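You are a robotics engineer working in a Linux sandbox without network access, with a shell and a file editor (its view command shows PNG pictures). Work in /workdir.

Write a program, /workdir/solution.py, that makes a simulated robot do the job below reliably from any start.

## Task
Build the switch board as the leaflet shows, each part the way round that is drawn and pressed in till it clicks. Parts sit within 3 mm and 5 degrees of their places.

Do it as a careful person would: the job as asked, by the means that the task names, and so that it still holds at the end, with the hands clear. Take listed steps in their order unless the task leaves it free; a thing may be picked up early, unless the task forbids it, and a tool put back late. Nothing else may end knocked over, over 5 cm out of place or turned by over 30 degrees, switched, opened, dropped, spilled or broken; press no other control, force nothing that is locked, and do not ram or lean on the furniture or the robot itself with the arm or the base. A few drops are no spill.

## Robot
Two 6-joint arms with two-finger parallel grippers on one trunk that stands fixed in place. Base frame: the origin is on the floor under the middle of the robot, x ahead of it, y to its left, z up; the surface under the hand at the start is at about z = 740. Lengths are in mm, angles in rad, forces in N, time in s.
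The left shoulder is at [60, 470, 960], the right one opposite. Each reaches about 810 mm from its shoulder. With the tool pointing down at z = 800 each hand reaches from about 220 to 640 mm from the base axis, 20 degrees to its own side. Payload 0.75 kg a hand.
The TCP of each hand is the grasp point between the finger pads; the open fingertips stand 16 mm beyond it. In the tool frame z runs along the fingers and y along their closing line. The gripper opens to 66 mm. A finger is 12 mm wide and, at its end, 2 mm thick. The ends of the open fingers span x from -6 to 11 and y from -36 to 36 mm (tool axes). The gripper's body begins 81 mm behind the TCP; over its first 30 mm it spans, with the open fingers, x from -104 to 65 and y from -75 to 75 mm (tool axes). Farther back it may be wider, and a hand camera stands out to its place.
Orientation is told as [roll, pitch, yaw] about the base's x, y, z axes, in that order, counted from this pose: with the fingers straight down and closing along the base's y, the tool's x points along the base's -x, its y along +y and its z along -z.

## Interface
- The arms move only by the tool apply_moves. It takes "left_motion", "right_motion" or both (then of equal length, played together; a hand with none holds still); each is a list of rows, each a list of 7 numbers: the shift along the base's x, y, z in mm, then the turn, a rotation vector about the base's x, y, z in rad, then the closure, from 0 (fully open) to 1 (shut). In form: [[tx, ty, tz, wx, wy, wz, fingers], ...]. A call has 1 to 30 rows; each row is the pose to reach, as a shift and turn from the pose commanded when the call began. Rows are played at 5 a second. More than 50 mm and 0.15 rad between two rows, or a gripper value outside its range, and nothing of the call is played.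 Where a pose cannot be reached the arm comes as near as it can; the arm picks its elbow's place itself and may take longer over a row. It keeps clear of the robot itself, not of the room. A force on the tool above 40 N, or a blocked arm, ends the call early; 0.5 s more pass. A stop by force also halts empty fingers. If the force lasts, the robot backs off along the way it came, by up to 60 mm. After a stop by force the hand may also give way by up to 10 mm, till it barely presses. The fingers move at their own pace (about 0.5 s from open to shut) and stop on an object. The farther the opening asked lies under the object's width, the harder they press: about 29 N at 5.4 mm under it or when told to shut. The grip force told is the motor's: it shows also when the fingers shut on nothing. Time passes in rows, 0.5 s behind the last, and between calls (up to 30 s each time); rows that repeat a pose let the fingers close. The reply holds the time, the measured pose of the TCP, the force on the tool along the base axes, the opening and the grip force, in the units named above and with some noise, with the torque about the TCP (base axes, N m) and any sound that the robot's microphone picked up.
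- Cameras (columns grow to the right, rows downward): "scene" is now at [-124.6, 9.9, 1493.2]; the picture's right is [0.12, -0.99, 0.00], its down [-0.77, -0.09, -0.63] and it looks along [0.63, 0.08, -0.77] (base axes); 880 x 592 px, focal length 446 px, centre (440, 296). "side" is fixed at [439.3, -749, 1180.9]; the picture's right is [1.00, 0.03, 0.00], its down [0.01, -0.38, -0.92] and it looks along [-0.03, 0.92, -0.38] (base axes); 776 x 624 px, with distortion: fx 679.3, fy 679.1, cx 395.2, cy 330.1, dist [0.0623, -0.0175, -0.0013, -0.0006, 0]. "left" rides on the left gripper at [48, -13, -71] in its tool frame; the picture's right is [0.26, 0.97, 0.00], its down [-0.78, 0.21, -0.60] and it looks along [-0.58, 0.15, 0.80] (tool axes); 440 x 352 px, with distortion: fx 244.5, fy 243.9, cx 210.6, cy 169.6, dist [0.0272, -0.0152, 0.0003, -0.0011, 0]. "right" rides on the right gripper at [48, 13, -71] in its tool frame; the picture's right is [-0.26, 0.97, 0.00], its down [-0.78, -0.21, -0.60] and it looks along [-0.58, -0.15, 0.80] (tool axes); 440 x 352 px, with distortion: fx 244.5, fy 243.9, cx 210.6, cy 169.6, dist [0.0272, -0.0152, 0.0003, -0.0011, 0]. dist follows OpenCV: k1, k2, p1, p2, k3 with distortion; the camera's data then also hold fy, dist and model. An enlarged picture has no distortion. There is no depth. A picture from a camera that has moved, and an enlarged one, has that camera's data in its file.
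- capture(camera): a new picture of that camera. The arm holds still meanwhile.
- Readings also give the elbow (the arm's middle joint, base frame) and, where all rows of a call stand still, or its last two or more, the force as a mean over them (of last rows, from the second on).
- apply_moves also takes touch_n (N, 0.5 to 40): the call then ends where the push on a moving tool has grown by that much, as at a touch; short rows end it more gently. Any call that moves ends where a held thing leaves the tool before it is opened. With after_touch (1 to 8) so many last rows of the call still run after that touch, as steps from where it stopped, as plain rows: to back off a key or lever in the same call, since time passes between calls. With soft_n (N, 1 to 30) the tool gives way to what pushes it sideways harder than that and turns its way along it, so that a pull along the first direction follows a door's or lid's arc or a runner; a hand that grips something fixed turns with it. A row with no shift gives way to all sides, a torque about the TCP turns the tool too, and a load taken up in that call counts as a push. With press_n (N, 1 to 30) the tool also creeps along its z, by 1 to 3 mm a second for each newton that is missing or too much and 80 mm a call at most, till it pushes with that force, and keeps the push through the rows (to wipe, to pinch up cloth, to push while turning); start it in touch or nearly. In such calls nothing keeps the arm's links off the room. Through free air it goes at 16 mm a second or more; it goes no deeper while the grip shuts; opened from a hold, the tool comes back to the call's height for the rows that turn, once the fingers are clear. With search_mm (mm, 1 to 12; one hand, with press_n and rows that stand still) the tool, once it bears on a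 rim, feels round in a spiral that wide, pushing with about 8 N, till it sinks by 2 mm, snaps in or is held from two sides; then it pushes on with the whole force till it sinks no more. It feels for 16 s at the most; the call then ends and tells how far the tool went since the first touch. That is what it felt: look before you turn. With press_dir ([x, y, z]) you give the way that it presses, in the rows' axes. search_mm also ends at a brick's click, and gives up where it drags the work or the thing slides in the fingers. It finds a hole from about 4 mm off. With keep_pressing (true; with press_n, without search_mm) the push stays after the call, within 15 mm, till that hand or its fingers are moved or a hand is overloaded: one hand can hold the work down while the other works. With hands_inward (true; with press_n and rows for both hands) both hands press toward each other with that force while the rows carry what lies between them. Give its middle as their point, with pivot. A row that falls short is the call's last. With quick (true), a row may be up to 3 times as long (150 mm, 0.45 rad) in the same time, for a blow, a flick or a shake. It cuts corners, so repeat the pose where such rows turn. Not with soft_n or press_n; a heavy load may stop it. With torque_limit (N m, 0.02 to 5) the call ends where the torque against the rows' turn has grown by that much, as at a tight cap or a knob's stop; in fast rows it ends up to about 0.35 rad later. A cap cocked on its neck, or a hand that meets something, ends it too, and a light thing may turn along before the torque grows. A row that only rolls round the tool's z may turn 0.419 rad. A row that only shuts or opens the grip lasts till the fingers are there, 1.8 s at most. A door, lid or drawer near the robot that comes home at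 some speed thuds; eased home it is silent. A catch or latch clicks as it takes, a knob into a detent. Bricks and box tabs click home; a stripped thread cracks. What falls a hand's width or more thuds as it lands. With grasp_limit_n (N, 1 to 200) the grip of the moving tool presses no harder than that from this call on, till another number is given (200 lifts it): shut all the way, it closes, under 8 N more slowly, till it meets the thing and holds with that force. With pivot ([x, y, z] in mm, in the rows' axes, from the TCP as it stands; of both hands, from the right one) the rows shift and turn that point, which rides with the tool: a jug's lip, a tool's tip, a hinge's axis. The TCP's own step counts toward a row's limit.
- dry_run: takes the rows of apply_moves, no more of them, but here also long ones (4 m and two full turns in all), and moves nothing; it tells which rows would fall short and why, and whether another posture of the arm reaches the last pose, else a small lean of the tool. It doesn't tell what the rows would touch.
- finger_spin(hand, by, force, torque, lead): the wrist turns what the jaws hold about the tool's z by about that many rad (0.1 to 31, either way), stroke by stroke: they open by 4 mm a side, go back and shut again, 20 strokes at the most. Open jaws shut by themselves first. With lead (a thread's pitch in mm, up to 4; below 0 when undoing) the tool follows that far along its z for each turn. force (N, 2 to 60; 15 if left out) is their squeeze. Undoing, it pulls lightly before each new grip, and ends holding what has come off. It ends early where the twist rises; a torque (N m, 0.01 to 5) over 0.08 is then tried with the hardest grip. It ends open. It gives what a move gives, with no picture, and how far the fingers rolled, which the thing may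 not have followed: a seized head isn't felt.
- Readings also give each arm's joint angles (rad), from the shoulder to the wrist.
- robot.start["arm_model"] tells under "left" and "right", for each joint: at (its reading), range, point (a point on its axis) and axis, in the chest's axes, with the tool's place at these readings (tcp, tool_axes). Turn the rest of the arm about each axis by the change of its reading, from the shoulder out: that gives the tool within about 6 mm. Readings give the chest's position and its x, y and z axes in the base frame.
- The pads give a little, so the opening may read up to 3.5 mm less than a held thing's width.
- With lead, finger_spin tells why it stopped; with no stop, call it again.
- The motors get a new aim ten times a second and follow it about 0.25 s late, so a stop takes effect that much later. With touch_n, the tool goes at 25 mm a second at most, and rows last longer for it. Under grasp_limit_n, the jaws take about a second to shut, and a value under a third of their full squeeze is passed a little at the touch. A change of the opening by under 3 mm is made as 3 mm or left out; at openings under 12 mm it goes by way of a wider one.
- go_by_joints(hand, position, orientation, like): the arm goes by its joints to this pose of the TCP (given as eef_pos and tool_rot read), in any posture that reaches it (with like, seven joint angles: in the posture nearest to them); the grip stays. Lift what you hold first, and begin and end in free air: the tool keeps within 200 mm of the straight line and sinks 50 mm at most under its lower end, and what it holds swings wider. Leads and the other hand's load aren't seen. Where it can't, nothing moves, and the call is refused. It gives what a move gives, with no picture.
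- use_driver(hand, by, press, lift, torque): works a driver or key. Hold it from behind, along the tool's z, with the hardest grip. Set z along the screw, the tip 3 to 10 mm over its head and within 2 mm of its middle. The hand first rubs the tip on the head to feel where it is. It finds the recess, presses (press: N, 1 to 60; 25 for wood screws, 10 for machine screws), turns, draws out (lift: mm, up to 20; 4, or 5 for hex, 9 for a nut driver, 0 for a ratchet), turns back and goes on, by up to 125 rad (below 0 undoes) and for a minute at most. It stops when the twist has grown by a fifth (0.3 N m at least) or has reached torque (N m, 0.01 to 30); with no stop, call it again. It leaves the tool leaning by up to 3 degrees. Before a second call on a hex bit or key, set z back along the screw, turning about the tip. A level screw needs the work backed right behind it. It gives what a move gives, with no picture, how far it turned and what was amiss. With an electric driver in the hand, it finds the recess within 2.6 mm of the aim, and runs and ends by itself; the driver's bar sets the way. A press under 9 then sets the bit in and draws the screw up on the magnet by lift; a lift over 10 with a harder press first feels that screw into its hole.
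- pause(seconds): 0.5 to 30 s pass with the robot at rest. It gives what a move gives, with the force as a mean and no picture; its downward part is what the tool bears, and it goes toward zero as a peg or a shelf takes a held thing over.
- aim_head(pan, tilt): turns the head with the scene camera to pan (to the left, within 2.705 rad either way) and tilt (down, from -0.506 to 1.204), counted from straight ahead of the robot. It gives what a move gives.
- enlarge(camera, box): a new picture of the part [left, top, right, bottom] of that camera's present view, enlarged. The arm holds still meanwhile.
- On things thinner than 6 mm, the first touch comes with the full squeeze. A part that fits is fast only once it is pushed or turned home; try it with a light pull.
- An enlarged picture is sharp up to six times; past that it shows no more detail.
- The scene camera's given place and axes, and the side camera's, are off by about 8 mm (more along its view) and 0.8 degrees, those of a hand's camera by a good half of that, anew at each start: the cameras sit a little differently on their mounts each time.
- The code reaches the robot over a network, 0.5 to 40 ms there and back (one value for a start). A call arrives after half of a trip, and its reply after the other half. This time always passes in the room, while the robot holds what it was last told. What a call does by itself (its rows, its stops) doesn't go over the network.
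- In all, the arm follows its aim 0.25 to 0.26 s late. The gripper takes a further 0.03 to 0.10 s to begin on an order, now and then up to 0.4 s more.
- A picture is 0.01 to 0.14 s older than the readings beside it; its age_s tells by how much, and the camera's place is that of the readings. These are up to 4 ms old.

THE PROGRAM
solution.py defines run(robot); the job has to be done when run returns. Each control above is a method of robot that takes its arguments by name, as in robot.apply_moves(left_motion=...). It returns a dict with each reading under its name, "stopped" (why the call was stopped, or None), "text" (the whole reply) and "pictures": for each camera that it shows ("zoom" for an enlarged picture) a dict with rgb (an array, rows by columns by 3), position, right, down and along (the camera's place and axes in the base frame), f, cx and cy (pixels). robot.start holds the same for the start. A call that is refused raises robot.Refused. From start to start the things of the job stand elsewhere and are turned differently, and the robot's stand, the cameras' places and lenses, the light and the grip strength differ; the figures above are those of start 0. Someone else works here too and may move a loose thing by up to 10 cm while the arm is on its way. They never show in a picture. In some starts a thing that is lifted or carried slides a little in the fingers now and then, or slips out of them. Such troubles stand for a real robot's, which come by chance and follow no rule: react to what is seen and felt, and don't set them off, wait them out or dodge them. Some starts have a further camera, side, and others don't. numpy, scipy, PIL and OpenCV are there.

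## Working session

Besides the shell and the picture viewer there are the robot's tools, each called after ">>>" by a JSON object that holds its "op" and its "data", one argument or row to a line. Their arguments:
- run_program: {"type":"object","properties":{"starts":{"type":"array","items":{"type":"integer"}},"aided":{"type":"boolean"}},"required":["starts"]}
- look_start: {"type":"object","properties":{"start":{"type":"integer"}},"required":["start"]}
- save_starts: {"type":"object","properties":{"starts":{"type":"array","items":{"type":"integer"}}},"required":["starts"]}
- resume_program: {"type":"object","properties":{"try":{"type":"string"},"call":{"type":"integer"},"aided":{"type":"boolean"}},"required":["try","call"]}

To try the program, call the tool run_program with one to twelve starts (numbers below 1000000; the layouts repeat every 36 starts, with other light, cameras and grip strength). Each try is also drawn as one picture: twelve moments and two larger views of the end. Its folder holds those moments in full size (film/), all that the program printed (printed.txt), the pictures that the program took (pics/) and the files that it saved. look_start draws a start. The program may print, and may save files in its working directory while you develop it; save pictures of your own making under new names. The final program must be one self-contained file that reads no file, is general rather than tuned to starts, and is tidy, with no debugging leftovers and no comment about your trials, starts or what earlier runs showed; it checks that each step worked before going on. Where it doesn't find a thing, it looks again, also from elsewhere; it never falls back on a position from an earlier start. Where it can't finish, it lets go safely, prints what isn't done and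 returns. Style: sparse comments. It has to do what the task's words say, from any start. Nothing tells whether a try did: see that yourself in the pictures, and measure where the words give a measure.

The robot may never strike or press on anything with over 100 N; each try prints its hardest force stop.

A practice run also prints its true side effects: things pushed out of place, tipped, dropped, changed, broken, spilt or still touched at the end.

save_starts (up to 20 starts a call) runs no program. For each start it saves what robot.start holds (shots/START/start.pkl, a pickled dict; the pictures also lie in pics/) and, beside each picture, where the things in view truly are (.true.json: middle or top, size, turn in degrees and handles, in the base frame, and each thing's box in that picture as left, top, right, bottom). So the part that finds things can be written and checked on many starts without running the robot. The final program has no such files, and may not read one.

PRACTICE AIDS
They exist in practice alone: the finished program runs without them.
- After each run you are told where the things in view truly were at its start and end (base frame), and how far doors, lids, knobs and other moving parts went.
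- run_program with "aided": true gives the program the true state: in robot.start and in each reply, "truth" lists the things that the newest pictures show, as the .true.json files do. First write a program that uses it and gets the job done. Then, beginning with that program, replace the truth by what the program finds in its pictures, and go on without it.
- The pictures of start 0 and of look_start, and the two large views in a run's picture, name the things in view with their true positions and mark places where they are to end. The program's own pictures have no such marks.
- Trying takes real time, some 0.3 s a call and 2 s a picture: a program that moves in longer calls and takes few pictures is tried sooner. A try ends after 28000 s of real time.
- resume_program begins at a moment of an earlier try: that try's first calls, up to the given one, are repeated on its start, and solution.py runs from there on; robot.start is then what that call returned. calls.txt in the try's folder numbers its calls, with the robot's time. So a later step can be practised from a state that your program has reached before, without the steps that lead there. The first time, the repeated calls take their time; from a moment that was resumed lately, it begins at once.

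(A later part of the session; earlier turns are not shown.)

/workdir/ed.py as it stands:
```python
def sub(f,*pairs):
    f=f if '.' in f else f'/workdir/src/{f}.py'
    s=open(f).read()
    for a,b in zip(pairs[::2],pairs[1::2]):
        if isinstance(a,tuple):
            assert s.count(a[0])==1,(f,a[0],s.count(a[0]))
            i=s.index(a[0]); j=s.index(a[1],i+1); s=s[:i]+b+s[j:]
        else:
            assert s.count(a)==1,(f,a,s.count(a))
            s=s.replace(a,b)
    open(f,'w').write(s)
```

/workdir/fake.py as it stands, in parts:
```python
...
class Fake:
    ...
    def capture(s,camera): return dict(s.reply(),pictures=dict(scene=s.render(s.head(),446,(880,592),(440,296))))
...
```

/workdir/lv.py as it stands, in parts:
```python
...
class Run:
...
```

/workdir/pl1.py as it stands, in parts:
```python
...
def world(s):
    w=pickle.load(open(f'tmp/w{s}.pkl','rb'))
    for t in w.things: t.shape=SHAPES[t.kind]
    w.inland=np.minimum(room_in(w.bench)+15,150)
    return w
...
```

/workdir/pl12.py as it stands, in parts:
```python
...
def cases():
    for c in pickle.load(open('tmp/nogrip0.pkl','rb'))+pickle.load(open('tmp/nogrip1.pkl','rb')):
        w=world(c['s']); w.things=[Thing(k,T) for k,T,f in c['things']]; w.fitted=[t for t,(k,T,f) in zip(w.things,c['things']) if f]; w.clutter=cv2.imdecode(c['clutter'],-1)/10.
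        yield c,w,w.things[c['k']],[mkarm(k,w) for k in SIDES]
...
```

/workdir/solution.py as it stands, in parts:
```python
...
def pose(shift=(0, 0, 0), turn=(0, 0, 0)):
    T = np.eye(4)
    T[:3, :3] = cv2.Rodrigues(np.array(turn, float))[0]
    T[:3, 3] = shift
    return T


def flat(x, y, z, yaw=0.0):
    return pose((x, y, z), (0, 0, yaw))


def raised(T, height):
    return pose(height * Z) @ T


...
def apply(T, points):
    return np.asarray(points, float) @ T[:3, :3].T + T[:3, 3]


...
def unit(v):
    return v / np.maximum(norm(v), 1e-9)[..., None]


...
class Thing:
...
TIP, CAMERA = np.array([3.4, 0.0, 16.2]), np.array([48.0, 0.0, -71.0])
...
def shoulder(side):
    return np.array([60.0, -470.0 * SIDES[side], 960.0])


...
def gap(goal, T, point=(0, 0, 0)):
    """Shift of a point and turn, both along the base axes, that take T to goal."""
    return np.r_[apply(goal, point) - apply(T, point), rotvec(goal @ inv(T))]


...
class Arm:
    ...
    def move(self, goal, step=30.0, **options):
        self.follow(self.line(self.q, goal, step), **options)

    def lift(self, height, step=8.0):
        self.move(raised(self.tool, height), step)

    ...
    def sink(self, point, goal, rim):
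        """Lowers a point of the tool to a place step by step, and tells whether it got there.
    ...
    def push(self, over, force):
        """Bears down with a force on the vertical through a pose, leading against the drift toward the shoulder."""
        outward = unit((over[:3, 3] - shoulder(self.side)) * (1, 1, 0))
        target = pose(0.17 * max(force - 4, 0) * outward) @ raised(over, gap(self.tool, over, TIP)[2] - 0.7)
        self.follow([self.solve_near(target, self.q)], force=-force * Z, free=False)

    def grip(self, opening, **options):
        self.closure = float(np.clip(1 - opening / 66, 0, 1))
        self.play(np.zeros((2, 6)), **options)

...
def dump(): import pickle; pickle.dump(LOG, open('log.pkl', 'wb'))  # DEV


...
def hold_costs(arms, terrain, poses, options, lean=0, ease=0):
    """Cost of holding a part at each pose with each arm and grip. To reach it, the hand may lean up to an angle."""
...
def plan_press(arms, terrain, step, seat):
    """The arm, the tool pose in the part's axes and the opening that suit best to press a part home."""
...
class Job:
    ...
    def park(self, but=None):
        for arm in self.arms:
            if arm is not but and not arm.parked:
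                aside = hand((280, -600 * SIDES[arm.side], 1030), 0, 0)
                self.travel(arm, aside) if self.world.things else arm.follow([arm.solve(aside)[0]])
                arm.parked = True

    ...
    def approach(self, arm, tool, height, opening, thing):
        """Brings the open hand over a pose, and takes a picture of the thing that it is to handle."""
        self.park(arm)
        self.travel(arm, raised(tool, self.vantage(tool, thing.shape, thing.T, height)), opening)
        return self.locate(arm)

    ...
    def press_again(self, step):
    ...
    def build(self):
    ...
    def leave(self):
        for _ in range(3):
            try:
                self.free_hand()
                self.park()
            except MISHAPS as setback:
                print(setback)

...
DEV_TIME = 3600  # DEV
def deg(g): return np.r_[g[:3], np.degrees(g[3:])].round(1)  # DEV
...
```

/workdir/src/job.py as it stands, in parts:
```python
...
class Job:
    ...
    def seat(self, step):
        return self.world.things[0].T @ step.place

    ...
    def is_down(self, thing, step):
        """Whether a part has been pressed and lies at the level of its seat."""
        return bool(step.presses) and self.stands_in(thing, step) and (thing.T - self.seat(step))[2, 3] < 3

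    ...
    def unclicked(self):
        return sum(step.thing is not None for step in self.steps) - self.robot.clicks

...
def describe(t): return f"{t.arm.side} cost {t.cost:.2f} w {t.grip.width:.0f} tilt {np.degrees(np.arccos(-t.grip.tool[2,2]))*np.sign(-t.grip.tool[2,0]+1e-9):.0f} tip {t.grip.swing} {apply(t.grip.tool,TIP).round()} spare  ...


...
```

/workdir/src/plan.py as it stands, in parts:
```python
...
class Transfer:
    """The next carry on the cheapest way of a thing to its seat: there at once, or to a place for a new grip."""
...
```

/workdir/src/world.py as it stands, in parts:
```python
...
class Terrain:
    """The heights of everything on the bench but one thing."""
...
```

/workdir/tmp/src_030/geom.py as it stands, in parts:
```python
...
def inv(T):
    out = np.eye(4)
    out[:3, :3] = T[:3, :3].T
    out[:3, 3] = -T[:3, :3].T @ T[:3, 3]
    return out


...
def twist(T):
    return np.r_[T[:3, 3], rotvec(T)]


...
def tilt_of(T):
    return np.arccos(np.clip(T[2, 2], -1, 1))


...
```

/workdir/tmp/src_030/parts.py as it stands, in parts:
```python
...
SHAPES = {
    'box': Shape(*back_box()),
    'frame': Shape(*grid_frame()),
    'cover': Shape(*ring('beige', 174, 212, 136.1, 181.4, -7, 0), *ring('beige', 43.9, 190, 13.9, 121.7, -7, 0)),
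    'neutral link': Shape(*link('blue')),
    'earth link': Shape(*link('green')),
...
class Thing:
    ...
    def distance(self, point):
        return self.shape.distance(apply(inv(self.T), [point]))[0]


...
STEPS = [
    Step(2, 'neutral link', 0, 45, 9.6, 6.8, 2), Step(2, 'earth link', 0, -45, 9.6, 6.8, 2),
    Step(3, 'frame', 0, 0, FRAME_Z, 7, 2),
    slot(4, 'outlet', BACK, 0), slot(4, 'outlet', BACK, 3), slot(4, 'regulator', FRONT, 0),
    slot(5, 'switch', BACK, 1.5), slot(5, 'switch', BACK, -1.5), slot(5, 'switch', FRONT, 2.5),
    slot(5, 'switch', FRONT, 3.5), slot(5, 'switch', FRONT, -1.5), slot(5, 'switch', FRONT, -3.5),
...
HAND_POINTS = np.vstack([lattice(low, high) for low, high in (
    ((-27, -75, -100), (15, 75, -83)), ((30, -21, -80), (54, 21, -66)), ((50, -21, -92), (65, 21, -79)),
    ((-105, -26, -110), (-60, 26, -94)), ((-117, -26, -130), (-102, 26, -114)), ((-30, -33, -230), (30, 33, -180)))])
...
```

```bash
cd /workdir; python3 - <<'E'
from ed import sub
sub('job',
"(self.is_down(thing, step) and (step.has_clicked or self.robot.fresh_click)):","(self.is_down(thing, step) and self.clicked_before(step)):",
"""        step.thing, thing.T = thing, self.seat(step)
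        self.world.fitted.append(thing)
        self.robot.fresh_click = self.unclicked() < 0
""","""        step.thing, thing.T, self.robot.fresh_click = thing, self.seat(step), False
        self.world.fitted.append(thing)
""",
"""    def count_in(self, step, thing):""",'''    def clicked_before(self, step):
        """Whether a click that was heard earlier, be it along with another part's pop, belongs to a step's part."""
        return step.has_clicked or self.unclicked() < 0 or (self.robot.fresh_click and len(step.presses) > 1)

    def count_in(self, step, thing):''')
E
cat src/x10.py mk.sh build.py; grep -n "aim_head" runs/030_start78/calls.txt | head -3; sed -n '/aim_head/=' runs/030_start78/calls.txt | sed -n 2p | (read n; sed -n "$((n-8)),$((n+1))p" runs/030_start78/calls.txt)
```

```text
def run(robot):
    np.set_printoptions(precision=3, suppress=True, linewidth=200)
    rb = Listener(robot)
    r = robot.apply_moves(right_motion=[[0, 0, 0, 0, 0, 0, 1 - 39.5 / 66]] * 2)
    print([l for l in r['text'].splitlines() if 'reach' in l])
    arm = Arm.__new__(Arm); arm.robot, arm.side = rb, 'right'; arm.unlearn(); arm.read(r); arm.anchor(); arm.closure = 1 - 39.5 / 66
    call = rb.call
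    def loud(control, **k):
        print(np.array(k['right_motion'])[:4]); r = call(control, **k)
        print([l for l in r['text'].splitlines() if not l.startswith(('left', 'chest', 'head'))], forward('right', arm.aim)[:3, 3]); return r
    rb.call = loud
    arm.follow(np.array([[1.04192, 1.02363, 0.82532, -0.37832, 0.49215, 0.50162], [1.04199, 0.99797, 0.81849, -0.35648, 0.52225, 0.47661], [1.04199, 0.99797, 0.81849, -0.35648, 0.52225, 0.47661], [1.04199, 0.99797, 0.81849, -0.35648, 0.52225, 0.47661], [0.97836, 0.94434, 0.86528, -0.3411, 0.56068, 0.43448], [0.91473, 0.89071, 0.91207, -0.32573, 0.5991, 0.39235], [0.8511, 0.83709, 0.95886, -0.31035, 0.63753, 0.35023], [0.78747, 0.78346, 1.00565, -0.29497, 0.67596, 0.3081], [0.72384, 0.72983, 1.05245, -0.27959, 0.71438, 0.26597], [0.66021, 0.6762, 1.09924, -0.26422, 0.75281, 0.22385], [0.59658, 0.62257, 1.14603, -0.24884, 0.79123, 0.18172], [0.53295, 0.56894, 1.19282, -0.23346, 0.82966, 0.13959], [0.46932, 0.51532, 1.23961, -0.21808, 0.86808, 0.09747], [0.40569, 0.46169, 1.2864, -0.20271, 0.90651, 0.05534], [0.34206, 0.40806, 1.33319, -0.18733, 0.94493, 0.01321], [0.27843, 0.35443, 1.37998, -0.17195, 0.98336, -0.02891], [0.21479, 0.3008, 1.42678, -0.15657, 1.02179, -0.07104], [0.15116, 0.24718, 1.47357, -0.1412, 1.06021, -0.11317], [0.08753, 0.19355, 1.52036, -0.12582, 1.09864, -0.15529], [0.0239, 0.13992, 1.56715, -0.11044, 1.13706, -0.19742], [-0.03973, 0.08629, 1.61394, -0.09506, 1.17549, -0.23955], [-0.10336, 0.03266, 1.66073, -0.07968, 1.21391, -0.28167], [-0.16699, -0.02097, 1.70752, -0.06431, 1.25234, -0.3238], [-0.23062, -0.07459, 1.75432, -0.04893, 1.29076, -0.36593], [-0.29425, -0.12822, 1.80111, -0.03355, 1.32919, -0.40805], [-0.35788, -0.18185, 1.8479, -0.01817, 1.36762, -0.45018], [-0.42151, -0.23548, 1.89469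, -0.0028, 1.40604, -0.49231], [-0.48514, -0.28911, 1.94148, 0.01258, 1.44447, -0.53443], [-0.54877, -0.34273, 1.98827, 0.02796, 1.48289, -0.57656], [-0.54877, -0.34273, 1.98827, 0.02796, 1.48289, -0.57656]]))
    robot.enlarge(camera='scene', box=[300, 180, 560, 355])
python3 build.py geom track parts kin arm survey world plan job
import sys,re,os
out=''
for n in sys.argv[1:]:
    t=open(f'/workdir/src/{n}.py').read()
    t=re.sub(r'^from \w+ import \*\n','',t,flags=re.M)
    if os.environ.get('FINAL'):
        t=re.sub(r'^.*# DEV\n','',t,flags=re.M); t=re.sub(r'\n{4,}','\n\n\n',t)
    out+=t.strip('\n')+'\n\n\n'
open(os.environ.get('OUT','/workdir/solution.py'),'w').write(out.rstrip('\n')+'\n')
3:3 9.6 s aim_head
263:263 418.6 s aim_head
273:273 439.1 s aim_head
255 402.4 s apply_moves
256 403.4 s apply_moves
257 405.0 s apply_moves
258 406.7 s apply_moves
259 409.1 s apply_moves
260 410.4 s apply_moves
261 412.4 s apply_moves
262 417.6 s apply_moves
263 418.6 s aim_head
264 418.6 s capture
```

```bash
cd /workdir; export OMP_NUM_THREADS=1 OPENBLAS_NUM_THREADS=1; cat > pl14.py <<'E'
from pl12 import *
import resource
h=int(sys.argv[1])
for j,(c,w,th,arms) in enumerate(cases()):
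    if j%6!=h: continue
    st=STEPS[c['i']]; seat=w.things[0].T@st.place; d=[]; t0=time.time()
    for k in range(5):
        t=Transfer(arms,Terrain(w,th),th,seat,st); d.append(describe(t)+f' {np.degrees(tilt_of(t.goal)):.0f}'); th.T=t.goal
        if t.final or not np.isfinite(t.cost): break
    print(c['s'],th.kind,'ussEEd'[c['side']],' > '.join(d),round(time.time()-t0),'s',flush=True)
print(resource.getrusage(0).ru_maxrss>>10,'MB')
E
time (timeout 200 python3 pl14.py 0 & timeout 200 python3 pl14.py 3; wait)
```

```text
4 outlet d r 9.0 w40 t180 s88,192 stage 180 > r 4.9 w44 t-135 s52,143 stage 90 > r 1.3 w44 t-55 s48,15 0 21 s
0 neon s l 5.7 w44 t120 s85,147 stage 90 > l 1.6 w44 t-40 s92,101 stage 0 > l 0.3 w22 t48 s125,38 0 21 s
6 aerial outlet s l 4.5 w44 t105 s36,144 stage 90 > l 0.4 w44 t48 s70,69 0 11 s
6 outlet d l 7.8 w40 t165 s41,120 stage 180 > l 3.8 w44 t-135 s69,133 stage 90 > l 0.3 w44 t48 s174,59 0 16 s
10 fuse carrier E l 12.6 w18 t95~ s8,92 stage 90 > r 5.0 w14 t-55~ s74,1 0 8 s
14 neutral link E l 6.0 w23 t90 s56,41 stage 90 > l 1.8 w14 t40 s302,10 0 8 s
12 earth link E l 7.9 w23 t90 s34,154 stage 90 > l 3.7 w50 t-40 s102,104 stage 0 > l 2.3 w14 t40~ s130,20 0 19 s
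20 neutral link E l 8.8 w23 t85~ s22,79 stage 90 > l 2.7 w50 t-40 s220,168 stage 0 > l 1.1 w14 t40 s132,14 0 16 s
18 switch s l 4.4 w44 t105 s69,209 stage 90 > l 0.4 w44 t48 s187,139 0 11 s
26 neutral link E r 6.1 w23 t90 s53,90 stage 90 > l 0.6 w14 t40 s115,88 0 12 s
22 earth link E l 8.2 w23 t90 s36,118 stage 90 > r 3.0 w50 t55 s51,258 stage 0 > r 0.6 w14 t40 s271,24 0 19 s
30 switch s l 7.1 w44 t120 s67,70 stage 90 > l 3.0 w44 t-40 s66,52 stage 0 > l 1.7 w22 t-48 s55,10 0 20 s
28 earth link E r 7.0 w23 t90 s64,203 stage 90 > r 2.8 w50 t55 s52,194 stage 0 > r 0.5 w14 t40 s182,25 0 18 s
3 fuse carrier E l 4.7 w14 t105 s47,61 stage 90 > r 0.5 w14 t-48 s43,79 0 10 s
1 neutral link E l inf w50 t-55 s67,165 stage 90 7 s
11 neutral link d l 8.7 w50 t180 s59,195 stage 180 > l 3.8 w14 t135 s175,249 stage 90 > l 0.3 w14 t40 s224,124 0 18 s
7 earth link E r 5.5 w23 t90 s146,71 stage 90 > r 1.4 w50 t-40 s122,91 stage 0 > r 0.1 w14 t15 s106,105 0 20 s
13 switch s l 4.4 w29 t90 s79,165 stage 90 > l 0.4 w44 t48 s80,54 0 10 s
13 neutral link d r 12.6 w14 t-150 s17,28 stage 180 > l 6.8 w14 t135 s45,107 stage 90 > l 3.0 w14 t-30 s190,82 stage 0 > l 1.8 w50 t30 s139,13 0 26 s
17 neutral link d l 8.0 w50 t165 s42,215 stage 180 > l 3.9 w14 t135 s64,133 stage 90 > l 0.4 w14 t40 s306,104 0 18 s
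19 earth link d l 7.9 w14 t165 s39,259 stage 180 > l 3.8 w14 t135 s193,209 stage 90 > l 0.3 w14 t40 s225,89 0 20 s
21 neutral link d r 8.6 w14 t180 s141,70 stage 180 > l 4.5 w14 t135 s50,137 stage 90 > l 1.0 w14 t40 s142,15 0 18 s
25 fuse carrier E l inf w14 t-55 s-195,59 0 11 s
27 earth link E l 6.8 w23 t90 s36,143 stage 90 > l 1.8 w50 t-44 s290,102 stage 0 > l 0.3 w14 t40 s230,34 0 20 s
830 MB
real	3m20.012s
user	5m57.823s
sys	0m29.621s
```

```bash
cd /workdir; python3 - <<'E'
from ed import sub
sub('plan',
"""                holding, onward = hold_costs(arms, terrain, places, options), leaving.min(0)
""","""                batches, onward = np.array_split(places, len(places) // 400 + 1), leaving.min(0)
                holding = np.vstack([hold_costs(arms, terrain, batch, options) for batch in batches])
""")
E
tail -32 runs/029_start122/solution.py | cut -c1-220
```

```text
def run(robot):
    s = robot.start
    print({k: s[k] for k in ('time_s', 'left_eef_pos', 'left_tool_rot', 'left_opening')})
    for i in range(4):
        r = robot.capture(camera='scene')
        print(r.get('time_s'), [t for t in r.get('truth', []) if 'three' in str(t)])
        robot.capture(camera='left')
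        r = robot.pause(seconds=0.5)
        print(r['time_s'], r['left_opening'], [l for l in r['text'].splitlines() if 'heard' in l])
```

```bash
cd /workdir; export OMP_NUM_THREADS=1 OPENBLAS_NUM_THREADS=1; python3 - <<'E'
from lv import *
R=Run('030_start78'); n=R.looks[7]['notes']['world']
open('src/x11.py','w').write('''
def run(robot):
    np.set_printoptions(precision=1, suppress=True, linewidth=200)
    job = Job(robot); w = job.world
    w.correction = np.array(%s); box = Thing('box', np.array(%s)); w.things, w.fitted = [box], [box]
    for step in job.steps[:4]:
        t = Thing(step.kind, job.seat(step)); w.things.append(t); job.count_in(step, t); step.has_clicked = True
    job.robot.clicks = 4
    w.things += [Thing(k, np.array(T)) for k, T in %s]
    job.steps = job.steps[:5]
    global DEV_TIME; DEV_TIME = 1100
    def truth():
        r = robot.capture(camera='scene'); print('TRUTH', [str(t)[:150] for t in r.get('truth', []) if 'frame' in str(t)], 'unclicked', job.unclicked())
    try:
        job.build(); job.leave(); dump(); truth()
        for step, spot in ((job.steps[3], (14, -14)), (job.steps[2], (0, 50))):
            seat = job.seat(step)
            arm, tool, opening = plan_press(job.arms, Terrain(w, step.thing), step, seat)
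            goal = seat @ flat(*spot, 0) @ tool; tips = apply(goal, TIP)
            for way in (-1, 1):
                if job.unclicked(): break
                job.approach(arm, goal, 30, 50, step.thing); arm.grip(0)
                arm.move(raised(goal, 8), 6, free=False); arm.sink(TIP, tips - Z, tips[2] + 1)
                out = unit((tips - shoulder(arm.side)) * (1, 1, 0))
                try:
                    for force, d in ((8, 0), (16, 0), (24, 0), (28, 0), (28, 3), (28, 6), (28, 10), (33, 10), (33, 16)):
                        if job.unclicked(): break
                        arm.push(pose(way * d * out) @ goal, force)
                        print('  X', force, way * d, deg(gap(arm.tool, goal, TIP))[:3], arm.force)
                    arm.push(arm.tool, 0)
                except Setback as stop:
                    print('STOP')
                arm.lift(25)
        job.park(); truth()
        for _ in range(2):
            if job.unclicked():
                job.press_again(job.steps[2]); job.park(); truth()
    except Exception:
        import traceback; print(traceback.format_exc())
    job.leave(); dump(); print(' ' * 3200)
    import resource; print('MB', resource.getrusage(0).ru_maxrss >> 10)
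'''%(n['correction'].round(6).tolist(),n['things'][0][1].round(6).tolist(),[(k,T.round(4).tolist()) for k,T,f in n['things'] if k not in('box','frame','outlet') and 'link' not in k]))
E
python3 build.py geom track parts kin arm survey world plan job x11; python3 -m py_compile solution.py
```

```text
(no output)
```

>>> {"op": "resume_program", "data": {
  "try": "030_start78",
  "call": 262,
  "aided": true
}}

```text
start 78: the program crashed; ended at 418 s after 0 calls; force stops 0; side effects: none; picture: runs/031_start78/film.png
truly, at the start (base frame, mm): neutral link middle [328.0, 213.0, 751.0], turned -107.0 degrees; earth link middle [394.0, 203.0, 751.0], turned 1.0 degrees; grid frame middle [609.0, 395.0, 758.0], turned -90.0 degrees; three-pin outlet middle [440.0, 455.0, 754.0], turned 83.0 degrees; three-pin outlet middle [330.0, -71.0, 754.0], turned -169.0 degrees; fan regulator middle [351.0, 445.0, 759.0], turned -19.0 degrees; light switch middle [391.0, 552.0, 756.0], turned 10.0 degrees; light switch middle [354.0, 82.0, 756.0], turned -80.0 degrees; light switch middle [338.0, -11.0, 756.0], turned 68.0 degrees; light switch middle [366.0, -147.0, 756.0], turned -76.0 degrees; light switch middle [399.0, -206.0, 756.0], turned -86.0 degrees; light switch middle [452.0, -123.0, 756.0], turned 29.0 degrees; fuse base middle [398.0, -86.0, 754.0], turned -176.0 degrees; neon indicator middle [399.0, 273.0, 754.0], turned -89.0 degrees; bell push middle [432.0, 71.0, 756.0], turned 179.0 degrees; aerial outlet middle [406.0, 2.0, 757.0], turned -146.0 degrees
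truly, at the end (base frame, mm): neutral link middle [554.0, 135.0, 761.0], turned 90.0 degrees; earth link middle [554.0, 45.0, 761.0], turned -90.0 degrees; grid frame middle [554.0, 90.0, 797.0], turned -90.0 degrees; three-pin outlet middle [609.0, 396.0, 757.0], turned 133.0 degrees; three-pin outlet middle [599.0, 90.0, 793.0], turned -90.0 degrees; fan regulator middle [351.0, 445.0, 759.0], turned -19.0 degrees; light switch middle [391.0, 552.0, 756.0], turned 10.0 degrees; light switch middle [354.0, 82.0, 756.0], turned -80.0 degrees; light switch middle [338.0, -11.0, 756.0], turned 68.0 degrees; light switch middle [366.0, -147.0, 756.0], turned -76.0 degrees; light switch middle [399.0, -206.0, 756.0], turned -86.0 degrees; light switch middle [452.0, -123.0, 756.0], turned 29.0 degrees; fuse base middle [398.0, -86.0, 754.0], turned -176.0 degrees; neon indicator middle [399.0, 273.0, 754.0], turned -89.0 degrees; bell push middle [432.0, 71.0, 756.0], turned 179.0 degrees; aerial outlet middle [406.0, 2.0, 757.0], turned -146.0 degrees
Traceback (most recent call last):
  File "solution.py", line 2162, in run
    job = Job(robot); w = job.world
  File "solution.py", line 1648, in __init__
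    self.arms = [Arm(self.robot, side) for side in SIDES]
                 ~~~^^^^^^^^^^^^^^^^^^
  File "solution.py", line 663, in __init__
    self.camera = View(robot.start['pictures'][side])
                       ~~~~~~~~~~~~~~~~~~~~~~~^^^^^^
KeyError: 'left'
```

```bash
cd /workdir; sed -i "s/^    job = Job(robot); w = job.world/    robot.start['pictures'] = {s: robot.capture(camera=s)['pictures'][s] for s in SIDES}\n    job = Job(robot); w = job.world/" src/x11.py; python3 build.py geom track parts kin arm survey world plan job x11; python3 -m py_compile solution.py
```

```text
(no output)
```

>>> {"op": "resume_program", "data": {
  "try": "030_start78",
  "call": 262,
  "aided": true
}}

```text
start 78: the program crashed; ended at 418 s after 2 calls; force stops 0; side effects: none; picture: runs/032_start78/film.png
truly, at the start (base frame, mm): neutral link middle [328.0, 213.0, 751.0], turned -107.0 degrees; earth link middle [394.0, 203.0, 751.0], turned 1.0 degrees; grid frame middle [609.0, 395.0, 758.0], turned -90.0 degrees; three-pin outlet middle [440.0, 455.0, 754.0], turned 83.0 degrees; three-pin outlet middle [330.0, -71.0, 754.0], turned -169.0 degrees; fan regulator middle [351.0, 445.0, 759.0], turned -19.0 degrees; light switch middle [391.0, 552.0, 756.0], turned 10.0 degrees; light switch middle [354.0, 82.0, 756.0], turned -80.0 degrees; light switch middle [338.0, -11.0, 756.0], turned 68.0 degrees; light switch middle [366.0, -147.0, 756.0], turned -76.0 degrees; light switch middle [399.0, -206.0, 756.0], turned -86.0 degrees; light switch middle [452.0, -123.0, 756.0], turned 29.0 degrees; fuse base middle [398.0, -86.0, 754.0], turned -176.0 degrees; neon indicator middle [399.0, 273.0, 754.0], turned -89.0 degrees; bell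 push middle [432.0, 71.0, 756.0], turned 179.0 degrees; aerial outlet middle [406.0, 2.0, 757.0], turned -146.0 degrees
truly, at the end (base frame, mm): neutral link middle [554.0, 135.0, 761.0], turned 90.0 degrees; earth link middle [554.0, 45.0, 761.0], turned -90.0 degrees; grid frame middle [554.0, 90.0, 797.0], turned -90.0 degrees; three-pin outlet middle [609.0, 396.0, 757.0], turned 133.0 degrees; three-pin outlet middle [599.0, 90.0, 793.0], turned -90.0 degrees; fan regulator middle [351.0, 445.0, 759.0], turned -19.0 degrees; light switch middle [391.0, 552.0, 756.0], turned 10.0 degrees; light switch middle [354.0, 82.0, 756.0], turned -80.0 degrees; light switch middle [338.0, -11.0, 756.0], turned 68.0 degrees; light switch middle [366.0, -147.0, 756.0], turned -76.0 degrees; light switch middle [399.0, -206.0, 756.0], turned -86.0 degrees; light switch middle [452.0, -123.0, 756.0], turned 29.0 degrees; fuse base middle [398.0, -86.0, 754.0], turned -176.0 degrees; neon indicator middle [399.0, 273.0, 754.0], turned -89.0 degrees; bell push middle [432.0, 71.0, 756.0], turned 179.0 degrees; aerial outlet middle [406.0, 2.0, 757.0], turned -146.0 degrees
STEP outlet [45.  67.5]
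Traceback (most recent call last):
  File "solution.py", line 2174, in run
    job.build(); job.leave(); dump(); truth()
    ~~~~~~~~~^^
  File "solution.py", line 2106, in build
    self.recover()
    ~~~~~~~~~~~~^^
  File "solution.py", line 2087, in recover
    self.survey()
    ~~~~~~~~~~~^^
  File "solution.py", line 1718, in survey
    self.park()
    ~~~~~~~~~^^
  File "solution.py", line 1672, in park
    self.travel(arm, aside) if self.world.things else arm.follow([arm.solve(aside)[0]])
    ~~~~~~~~~~~^^^^^^^^^^^^
  File "solution.py", line 1666, in travel
    arm.follow(route(arm, Terrain(self.world, thing), goal, np.vstack(points)), opening)
                          ~~~~~~~^^^^^^^^^^^^^^^^^^^
  File "solution.py", line 1207, in __init__
    self.bench, self.inland, self.known = world.bench, world.inland, heights(solids)
                                          ^^^^^^^^^^^
AttributeError: 'World' object has no attribute 'bench'

Traceback (most recent call last):
  File "solution.py", line 2199, in run
    job.leave(); dump(); print(' ' * 3200)
    ~~~~~~~~~^^
  File "solution.py", line 2124, in leave
    self.park()
    ~~~~~~~~~^^
  File "solution.py", line 1672, in park
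    self.travel(arm, aside) if self.world.things else arm.follow([arm.solve(aside)[0]])
    ~~~~~~~~~~~^^^^^^^^^^^^
  File "solution.py", line 1666, in travel
    arm.follow(route(arm, Terrain(self.world, thing), goal, np.vstack(points)), opening)
                          ~~~~~~~^^^^^^^^^^^^^^^^^^^
  File "solution.py", line 1207, in __init__
    self.bench, self.inland, self.known = world.bench, world.inland, heights(solids)
                                          ^^^^^^^^^^^
AttributeError: 'World' object has no attribute 'bench'
```

```bash
cd /workdir; sed -i "s/^    job.robot.clicks = 4/    job.robot.clicks = 4\n    for a in job.arms: a.parked = True/" src/x11.py; python3 build.py geom track parts kin arm survey world plan job x11; python3 -m py_compile solution.py
```

```text
(no output)
```

>>> {"op": "resume_program", "data": {
  "try": "030_start78",
  "call": 262,
  "aided": true
}}

```text
start 78: the program ran to its end; ended at 752 s after 209 calls; force stops 4, the hardest at 40 N; side effects: none; picture: runs/033_start78/film.png
truly, at the start (base frame, mm): neutral link middle [328.0, 213.0, 751.0], turned -107.0 degrees; earth link middle [394.0, 203.0, 751.0], turned 1.0 degrees; grid frame middle [609.0, 395.0, 758.0], turned -90.0 degrees; three-pin outlet middle [440.0, 455.0, 754.0], turned 83.0 degrees; three-pin outlet middle [330.0, -71.0, 754.0], turned -169.0 degrees; fan regulator middle [351.0, 445.0, 759.0], turned -19.0 degrees; light switch middle [391.0, 552.0, 756.0], turned 10.0 degrees; light switch middle [354.0, 82.0, 756.0], turned -80.0 degrees; light switch middle [338.0, -11.0, 756.0], turned 68.0 degrees; light switch middle [366.0, -147.0, 756.0], turned -76.0 degrees; light switch middle [399.0, -206.0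, 756.0], turned -86.0 degrees; light switch middle [452.0, -123.0, 756.0], turned 29.0 degrees; fuse base middle [398.0, -86.0, 754.0], turned -176.0 degrees; neon indicator middle [399.0, 273.0, 754.0], turned -89.0 degrees; bell push middle [432.0, 71.0, 756.0], turned 179.0 degrees; aerial outlet middle [406.0, 2.0, 757.0], turned -146.0 degrees
truly, at the end (base frame, mm): neutral link middle [555.0, 135.0, 761.0], turned 90.0 degrees; earth link middle [555.0, 45.0, 761.0], turned -90.0 degrees; grid frame middle [555.0, 90.0, 797.0], turned -90.0 degrees; three-pin outlet middle [600.0, 157.0, 793.0], turned -90.0 degrees; three-pin outlet middle [600.0, 90.0, 793.0], turned -90.0 degrees; fan regulator middle [351.0, 445.0, 759.0], turned -19.0 degrees; light switch middle [391.0, 552.0, 756.0], turned 10.0 degrees; light switch middle [354.0, 82.0, 756.0], turned -80.0 degrees; light switch middle [338.0, -11.0, 756.0], turned 68.0 degrees; light switch middle [366.0, -147.0, 756.0], turned -76.0 degrees; light switch middle [399.0, -206.0, 756.0], turned -86.0 degrees; light switch middle [452.0, -123.0, 756.0], turned 29.0 degrees; fuse base middle [398.0, -86.0, 754.0], turned -176.0 degrees; neon indicator middle [399.0, 273.0, 754.0], turned -89.0 degrees; bell push middle [432.0, 71.0, 756.0], turned 179.0 degrees; aerial outlet middle [406.0, 2.0, 757.0], turned -146.0 degrees
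                                                                                                                                                                                                                                                                                                                                                                                                                                                                                                                                                                                                                                                                                                                                                                                                                                                                                                                                                                                                                                                                                                                                                                                                                                                                                                                                                                                                                                                                                                                                                                                                                                                                                                                                                                                                                                                                                                                                                                                                                                                                                                                                                                                                                                                                                                                                                                                                                                                                                                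                                                                                            
MB 414
```

```bash
cd /workdir; cut -c1-170 runs/033_start78/printed.txt | grep -v '^ *$\|^locate\|  sink\|^camera' | head -100
```

```text
STEP outlet [45.  67.5]
  on board []
  found [('outlet', np.float64(0.21), [594.0, 397.0, 755.0], 176)]
survey: missing [] box [542.  90.]
CARRY outlet left cost 4.70 w 39 tilt 150 tip 0 [-0.  0.  7.] spare 111,71 stage [452. 359.] t 475.9
 lies [ 594.5  396.6  770.1   66.4 -163.8   -3.1]
 fit outlet 0.73 [-0.  -0.2  0.4  1.9 -1.3  0.1]
 way round [1.1, 0.96, 1.1, 0.96]
 at grip [-0.4  0.1 -0.5 -0.1 -0.5 -0.1]
 opening 38.2 of 39.0
  held 0.72 [ 1.   0.1 -0.6 -0.3 -0.  -0.2] open 38.2
 set down [ 0.1 -0.2  0.7  0.6  0.4  0.3]
  let go 6.0
CARRY outlet left cost 0.36 w 44 tilt 48 tip 0 [ 0.  0. 25.] spare 173,33 FINAL t 529.6
 lies [451.9 359.4 762.2   0.  127.3 127.3]
 fit outlet 0.58 [-1.2 -0.5 -2.3 -6.   1.  -0.4]
 way round [0.51, 0.62, 1.38, 0.52]
CARRY outlet left cost 1.27 w 44 tilt -30 tip 0 [ 0.  0. 24.] spare 163,113 stage [422. 426.] t 539.4
 lies [452.8 357.  760.5 -83.8  -0.8   0.8]
 fit outlet 0.6 [ 0.5 -0.4 -0.5 -0.7 -0.4 -0.3]
 way round [1.17, 0.48, 0.42, 0.44]
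 at grip [-2.  -0.6  0.2 -0.1 -0.2 -0.4]
 opening 43.3 of 44.4
  held 0.75 [ 7.1 -0.2  4.1  0.9 26.2 -0. ] open 43.3
 set down [-2.9 -0.8 -1.2 -0.   1.4  0.2]
  let go 10.0
CARRY outlet left cost 0.12 w 44 tilt 30 tip 0 [ 0.  0. 24.] spare 149,62 FINAL t 585.5
 fit outlet 0.8 [ 0.4  1.   1.   0.2 -0.6 -0.3]
 way round [1.52, 0.58, 0.62, 0.59]
 at grip [ 0.5 -0.  -0.4  0.1  0.   0.1]
 opening 43.0 of 44.3
  held 0.53 [-0.5 -0.   0.6 -0.   0.2 -0.1] open 43.0
  board 0.47 316 [ 0.   0.5 -0.2 -0.2  0.1 -0.1]
  push 2.5 [-0.2  0.7  5.9]
  push 4.5 [-0.2  0.8  3.1]
  push 0 [-0.1  0.6  1.2]
  held 0.55 [-0.5 -0.   0.5 -0.2  0.2 -0.2] open 43.0
  there (0, 0) [-0.3  0.6  8.4 -0.6 -0.2  0.4] low 7.4 True
  let go 10.0
 press left tilt 30 spare 61
 fit outlet 0.81 [ 0.1  0.1 -0.5 -0.1 -0.4  0.6]
  push 4 [-0.9  1.5  1.3  0.1  0.  -0.1] [-11.    7.9   6.5]
  push 8 [-1.   1.6  1.2  0.3  0.1 -0.1] [-7.   6.6 10.2]
  push 12 [-1.   1.7  1.   0.3  0.2 -0. ] [-6.4  5.1 13.7]
  push 15 [-1.2  1.5  0.6  0.4  0.3 -0. ] [-6.1  4.5 18.6]
    heard: snap
  push 18 [-0.9  1.6  0.   0.5  0.3 -0. ] [ 3.7 -1.3 20.1]
TRUTH ["{'name': 'grid frame', 'centre': [555.0, 90.0, 797.0], 'size': [204.0, 166.0, 23.0], 'yaw': -90.0, 'tilt': 0, 'foot_top_z': [785.0, 808.0]}"] unclicked 0
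  X 8 0 [-0.9  1.8  0.2] [-11.7   8.8   8.1]
  X 16 0 [-1.   1.9  0. ] [ 5.4 -3.5 16.4]
  X 24 0 [-3.9  3.7 -0. ] [-12.6  11.   21.3]
  X 28 0 [-3.8  3.9 -0.2] [-15.7  13.7  25.8]
[] [ 0.6  1.   0.7 -0.1  0.9  0.1] press
STOP
  X 8 0 [-4.6  2.8  0.2] [-15.2  11.8   3.8]
  X 16 0 [-4.   2.9 -0.5] [ 2.3 -3.2 23.3]
  X 24 0 [-4.   2.9 -0.3] [-19.6  14.2  24.8]
[] [ 0.7  1.1  0.7 -0.1  0.9  0.1] press
STOP
  X 8 0 [-0.3 -0.2  1. ] [-7.4  3.9  9.1]
  X 16 0 [-0.5 -0.1  0.8] [ 2.1 -1.1 16.7]
  X 24 0 [-2.2  0.9  0.8] [ 4.6 -2.  24. ]
  X 28 0 [-2.   1.   0.7] [ 3.7 -1.7 26.8]
[] [ 0.6  0.7  1.4  0.2  0.6 -0.4] press
STOP
  X 8 0 [-0.2  2.1  0.8] [2.2 0.5 9.4]
  X 16 0 [-0.1  2.2  0.8] [ 5.6 -1.6 14.4]
  X 24 0 [-1.1  2.8  0.5] [ 0.   2.1 21.5]
  X 28 0 [-1.7  3.1  0.4] [ 6.5 -3.1 26.4]
  X 28 3 [-1.5  2.9  0.2] [-10.2   8.5  29.9]
  X 28 6 [-1.6  2.9  0. ] [-15.3  11.8  31.7]
[] [ 0.6  0.7  1.3  0.2  0.6 -0.4] press
STOP
TRUTH ["{'name': 'grid frame', 'centre': [555.0, 90.0, 797.0], 'size': [204.0, 166.0, 23.0], 'yaw': -90.0, 'tilt': 0, 'foot_top_z': [785.0, 808.0]}"] unclicked 0
MB 414
```

```bash
cd /workdir; python3 -c "
import cv2,numpy as np,glob
ims=[]
for r in ['022_start40','024_start56','028_start103','023_start96']:
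    im=cv2.imread(f'runs/{r}/film.png')[690:850,130:500]
    c=cv2.resize(im,None,fx=2.2,fy=2.2,interpolation=cv2.INTER_CUBIC); cv2.putText(c,r,(0,20),0,.6,(0,0,255),2); ims.append(c)
cv2.imwrite('tmp/m.png',np.vstack([np.hstack(ims[i:i+2]) for i in range(0,len(ims),2)]))
"; cut -c1-110 runs/030_start76/printed.txt | awk '/STEP frame/{p=1} /STEP outlet/{p=0} p' | tail -12
```

```text
 press left tilt 40 spare 41
locate left 0.54 240 11 [ 1.2 -0.1 -2.8] [ 0.2  0.4 -0.2]
 fit frame 0.68 [-0.4 -0.4  0.5 -0.1 -0.1  1.1]
  push 4 [-0.2  0.4  3.5  0.3  0.2  0.3] [-8.6 10.5  7.5]
  push 8 [-0.   0.4  3.3  0.4  0.3  0.4] [-9.9 10.9 13. ]
  push 12 [-0.4  0.8  3.2  0.9  0.4  0.2] [-6.9  7.5 15.7]
  push 15 [-0.2  0.8  2.9  0.8  0.3  0.3] [ 13.1 -16.4  19.7]
  push 18 [-0.4  1.3  3.4  1.   0.8  0.8] [ 7.1 -9.6 20.6]
  push 21 [-0.4  1.3  3.2  1.1  0.7  0.6] [ 5.5 -5.9 22.8]
  push 24 [-0.6  1.5  3.2  1.2  0.7  0.6] [ 5.5 -5.1 24.8]
    heard: snap
  push 27 [-1.5  2.3  2.   1.4  1.   0.7] [  8.8 -10.8  25.4]
```

View /workdir/tmp/m.png

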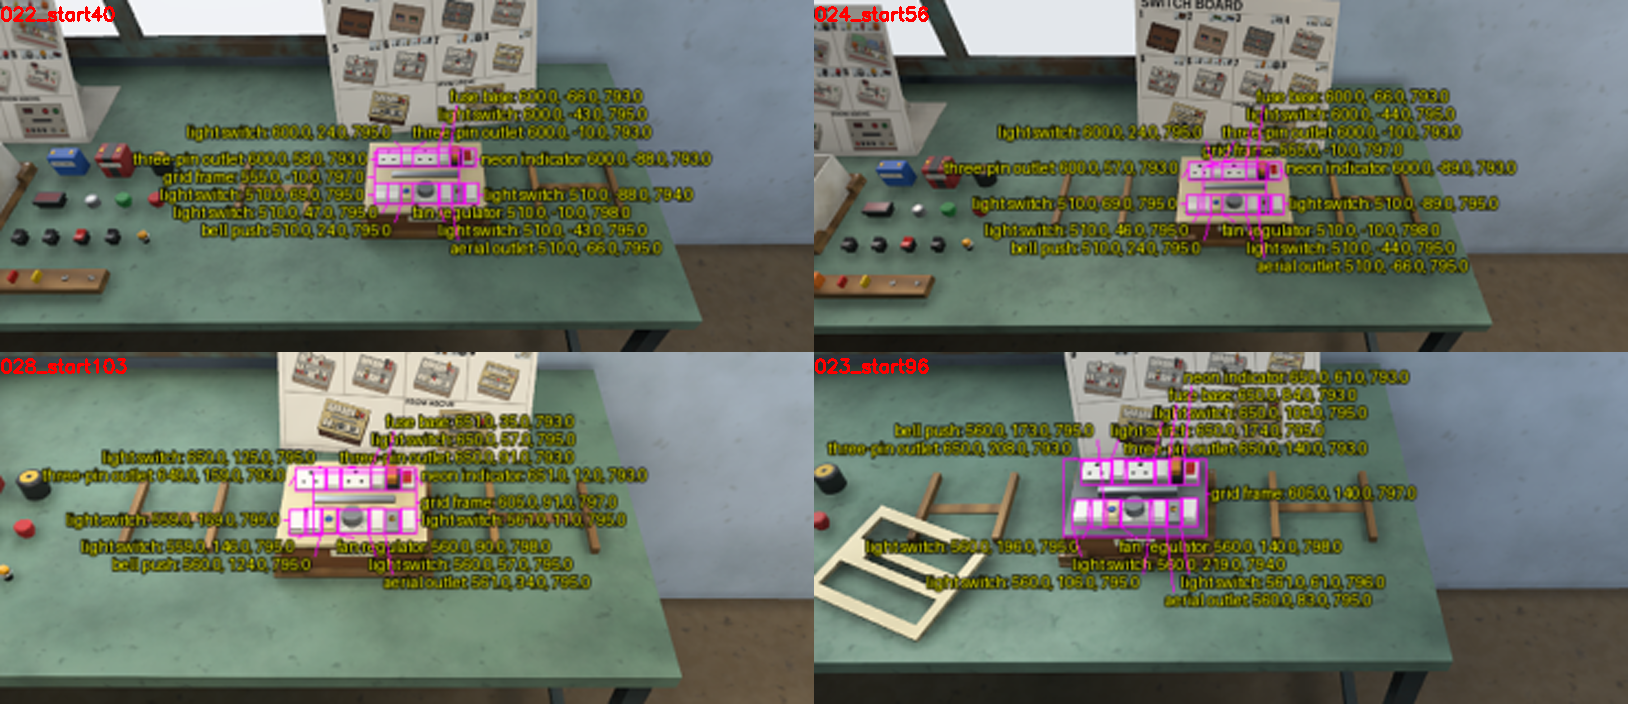

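```bash
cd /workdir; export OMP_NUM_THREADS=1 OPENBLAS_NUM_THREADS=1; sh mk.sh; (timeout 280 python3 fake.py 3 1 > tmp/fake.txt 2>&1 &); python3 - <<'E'
from lv import *
R=Run('030_start76')
for e in R.looks[:130]:
    n=e['notes'].get('world')
    if n: print(e['k'],[(k,deg(twist(T))[[0,1,5]]) for k,T,f in n['things'] if not f and T[1,3]>300 and k!='frame'])
for k in (73,82):
    e=R.looks[k]; n=e['notes']['refit']
    for a,T,f in n['things']:
        d=SHAPES[a].distance(apply(inv(T)@e['after'],HAND_POINTS)).min()
        if d<50: print(k,a,round(d))
E
sleep 170; tail -4 tmp/fake.txt | cut -c1-200; grep -c 'HIT\|SETBACK' tmp/fake.txt
```

```text
7 [('regulator', array([ 454. ,  421.4, -154.4])), ('switch', array([377.8, 387.8, 104.7])), ('fuse carrier', array([541.2, 442.6,  -9.1]))]
72 [('regulator', array([ 454.1,  421.3, -154.2])), ('fuse carrier', array([541.2, 442.5,  -9.1])), ('outlet', array([404.9, 393.7,  26.8])), ('switch', array([359.9, 417.1, 114.5]))]
81 [('regulator', array([ 454.1,  421.3, -154.2])), ('fuse carrier', array([541.2, 442.5,  -9.1])), ('switch', array([359.9, 417.1, 114.5])), ('outlet', array([406.5, 394.2,  94.2]))]
90 [('fuse carrier', array([541.1, 442.5,  -9.2])), ('switch', array([359.9, 417. , 114.4])), ('regulator', array([506.2, 387.3,  23.3]))]
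   sink [ 0.2 -0.2  4.9]
   sink [ 0.2 -0.2  2.9]
   sink [ 0.2 -0.2  1.1]
   sink [ 0.2 -0.2 -0.6]
0
```

```bash
cd /workdir; export OMP_NUM_THREADS=1 OPENBLAS_NUM_THREADS=1; tail -4 tmp/fake.txt | cut -c1-200; grep -c 'HIT\|SETBACK' tmp/fake.txt; grep -c STEP tmp/fake.txt; pgrep -f fake.py; sh mk.sh; awk 'length>120 && !/# DEV/' solution.py; cp -r src tmp/src_034; grep -n "DEV_TIME =" solution.py
```

```text
MB 289 cpu 174 t 1217.6
not done: [] 0
All parts have clicked in.
1217.6000000000938
0
19
2138:DEV_TIME = 3600  # DEV
```

```bash
cd /workdir && ls -la solution.py && wc -l solution.py && grep -c DEV solution.py; cat mk.sh; ls
```

```text
-rw-r--r-- 1 agent agent 111652 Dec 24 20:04 solution.py
2157 solution.py
66
python3 build.py geom track parts kin arm survey world plan job
__pycache__
an1.py
an10.py
an11.py
an12.py
an13.py
an14.py
an15.py
an16.py
an17.py
an18.py
an19.py
an2.py
an20.py
an21.py
an22.py
an23.py
an24.py
an25.py
an26.py
an27.py
an28.py
an29.py
an3.py
an30.py
an31.py
an32.py
an33.py
an34.py
an35.py
an4.py
an40.py
an41.py
an42.py
an43.py
an44.py
an45.py
an46.py
an47.py
an48.py
an49.py
an5.py
an50.py
an51.py
an52.py
an53.py
an54.py
an55.py
an56.py
an57.py
an58.py
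an6.py
an60.py
an61.py
an62.py
an63.py
an64.py
an65.py
an66.py
an67.py
an68.py
an69.py
an7.py
an70.py
an71.py
an72.py
an73.py
an74.py
an75.py
an76.py
an77.py
an78.py
an79.py
an8.py
an80.py
an81.py
an9.py
brief.py
build.py
bundle.py
e1.py
ed.py
fake.py
ins.py
lv.py
meas1.py
meas2.py
meas3.py
meas4.py
mem1.py
mk.sh
mkworld.py
odd.sh
pics
pl1.py
pl10.py
pl11.py
pl12.py
pl13.py
pl14.py
pl2.py
pl3.py
pl4.py
pl5.py
pl6.py
pl7.py
pl8.py
pl9.py
prs.py
runs
seg.sh
shots
solution.py
src
start0
sv1.py
sv2.py
sv3.py
sv4.py
tmp
util.py
v1.py
```

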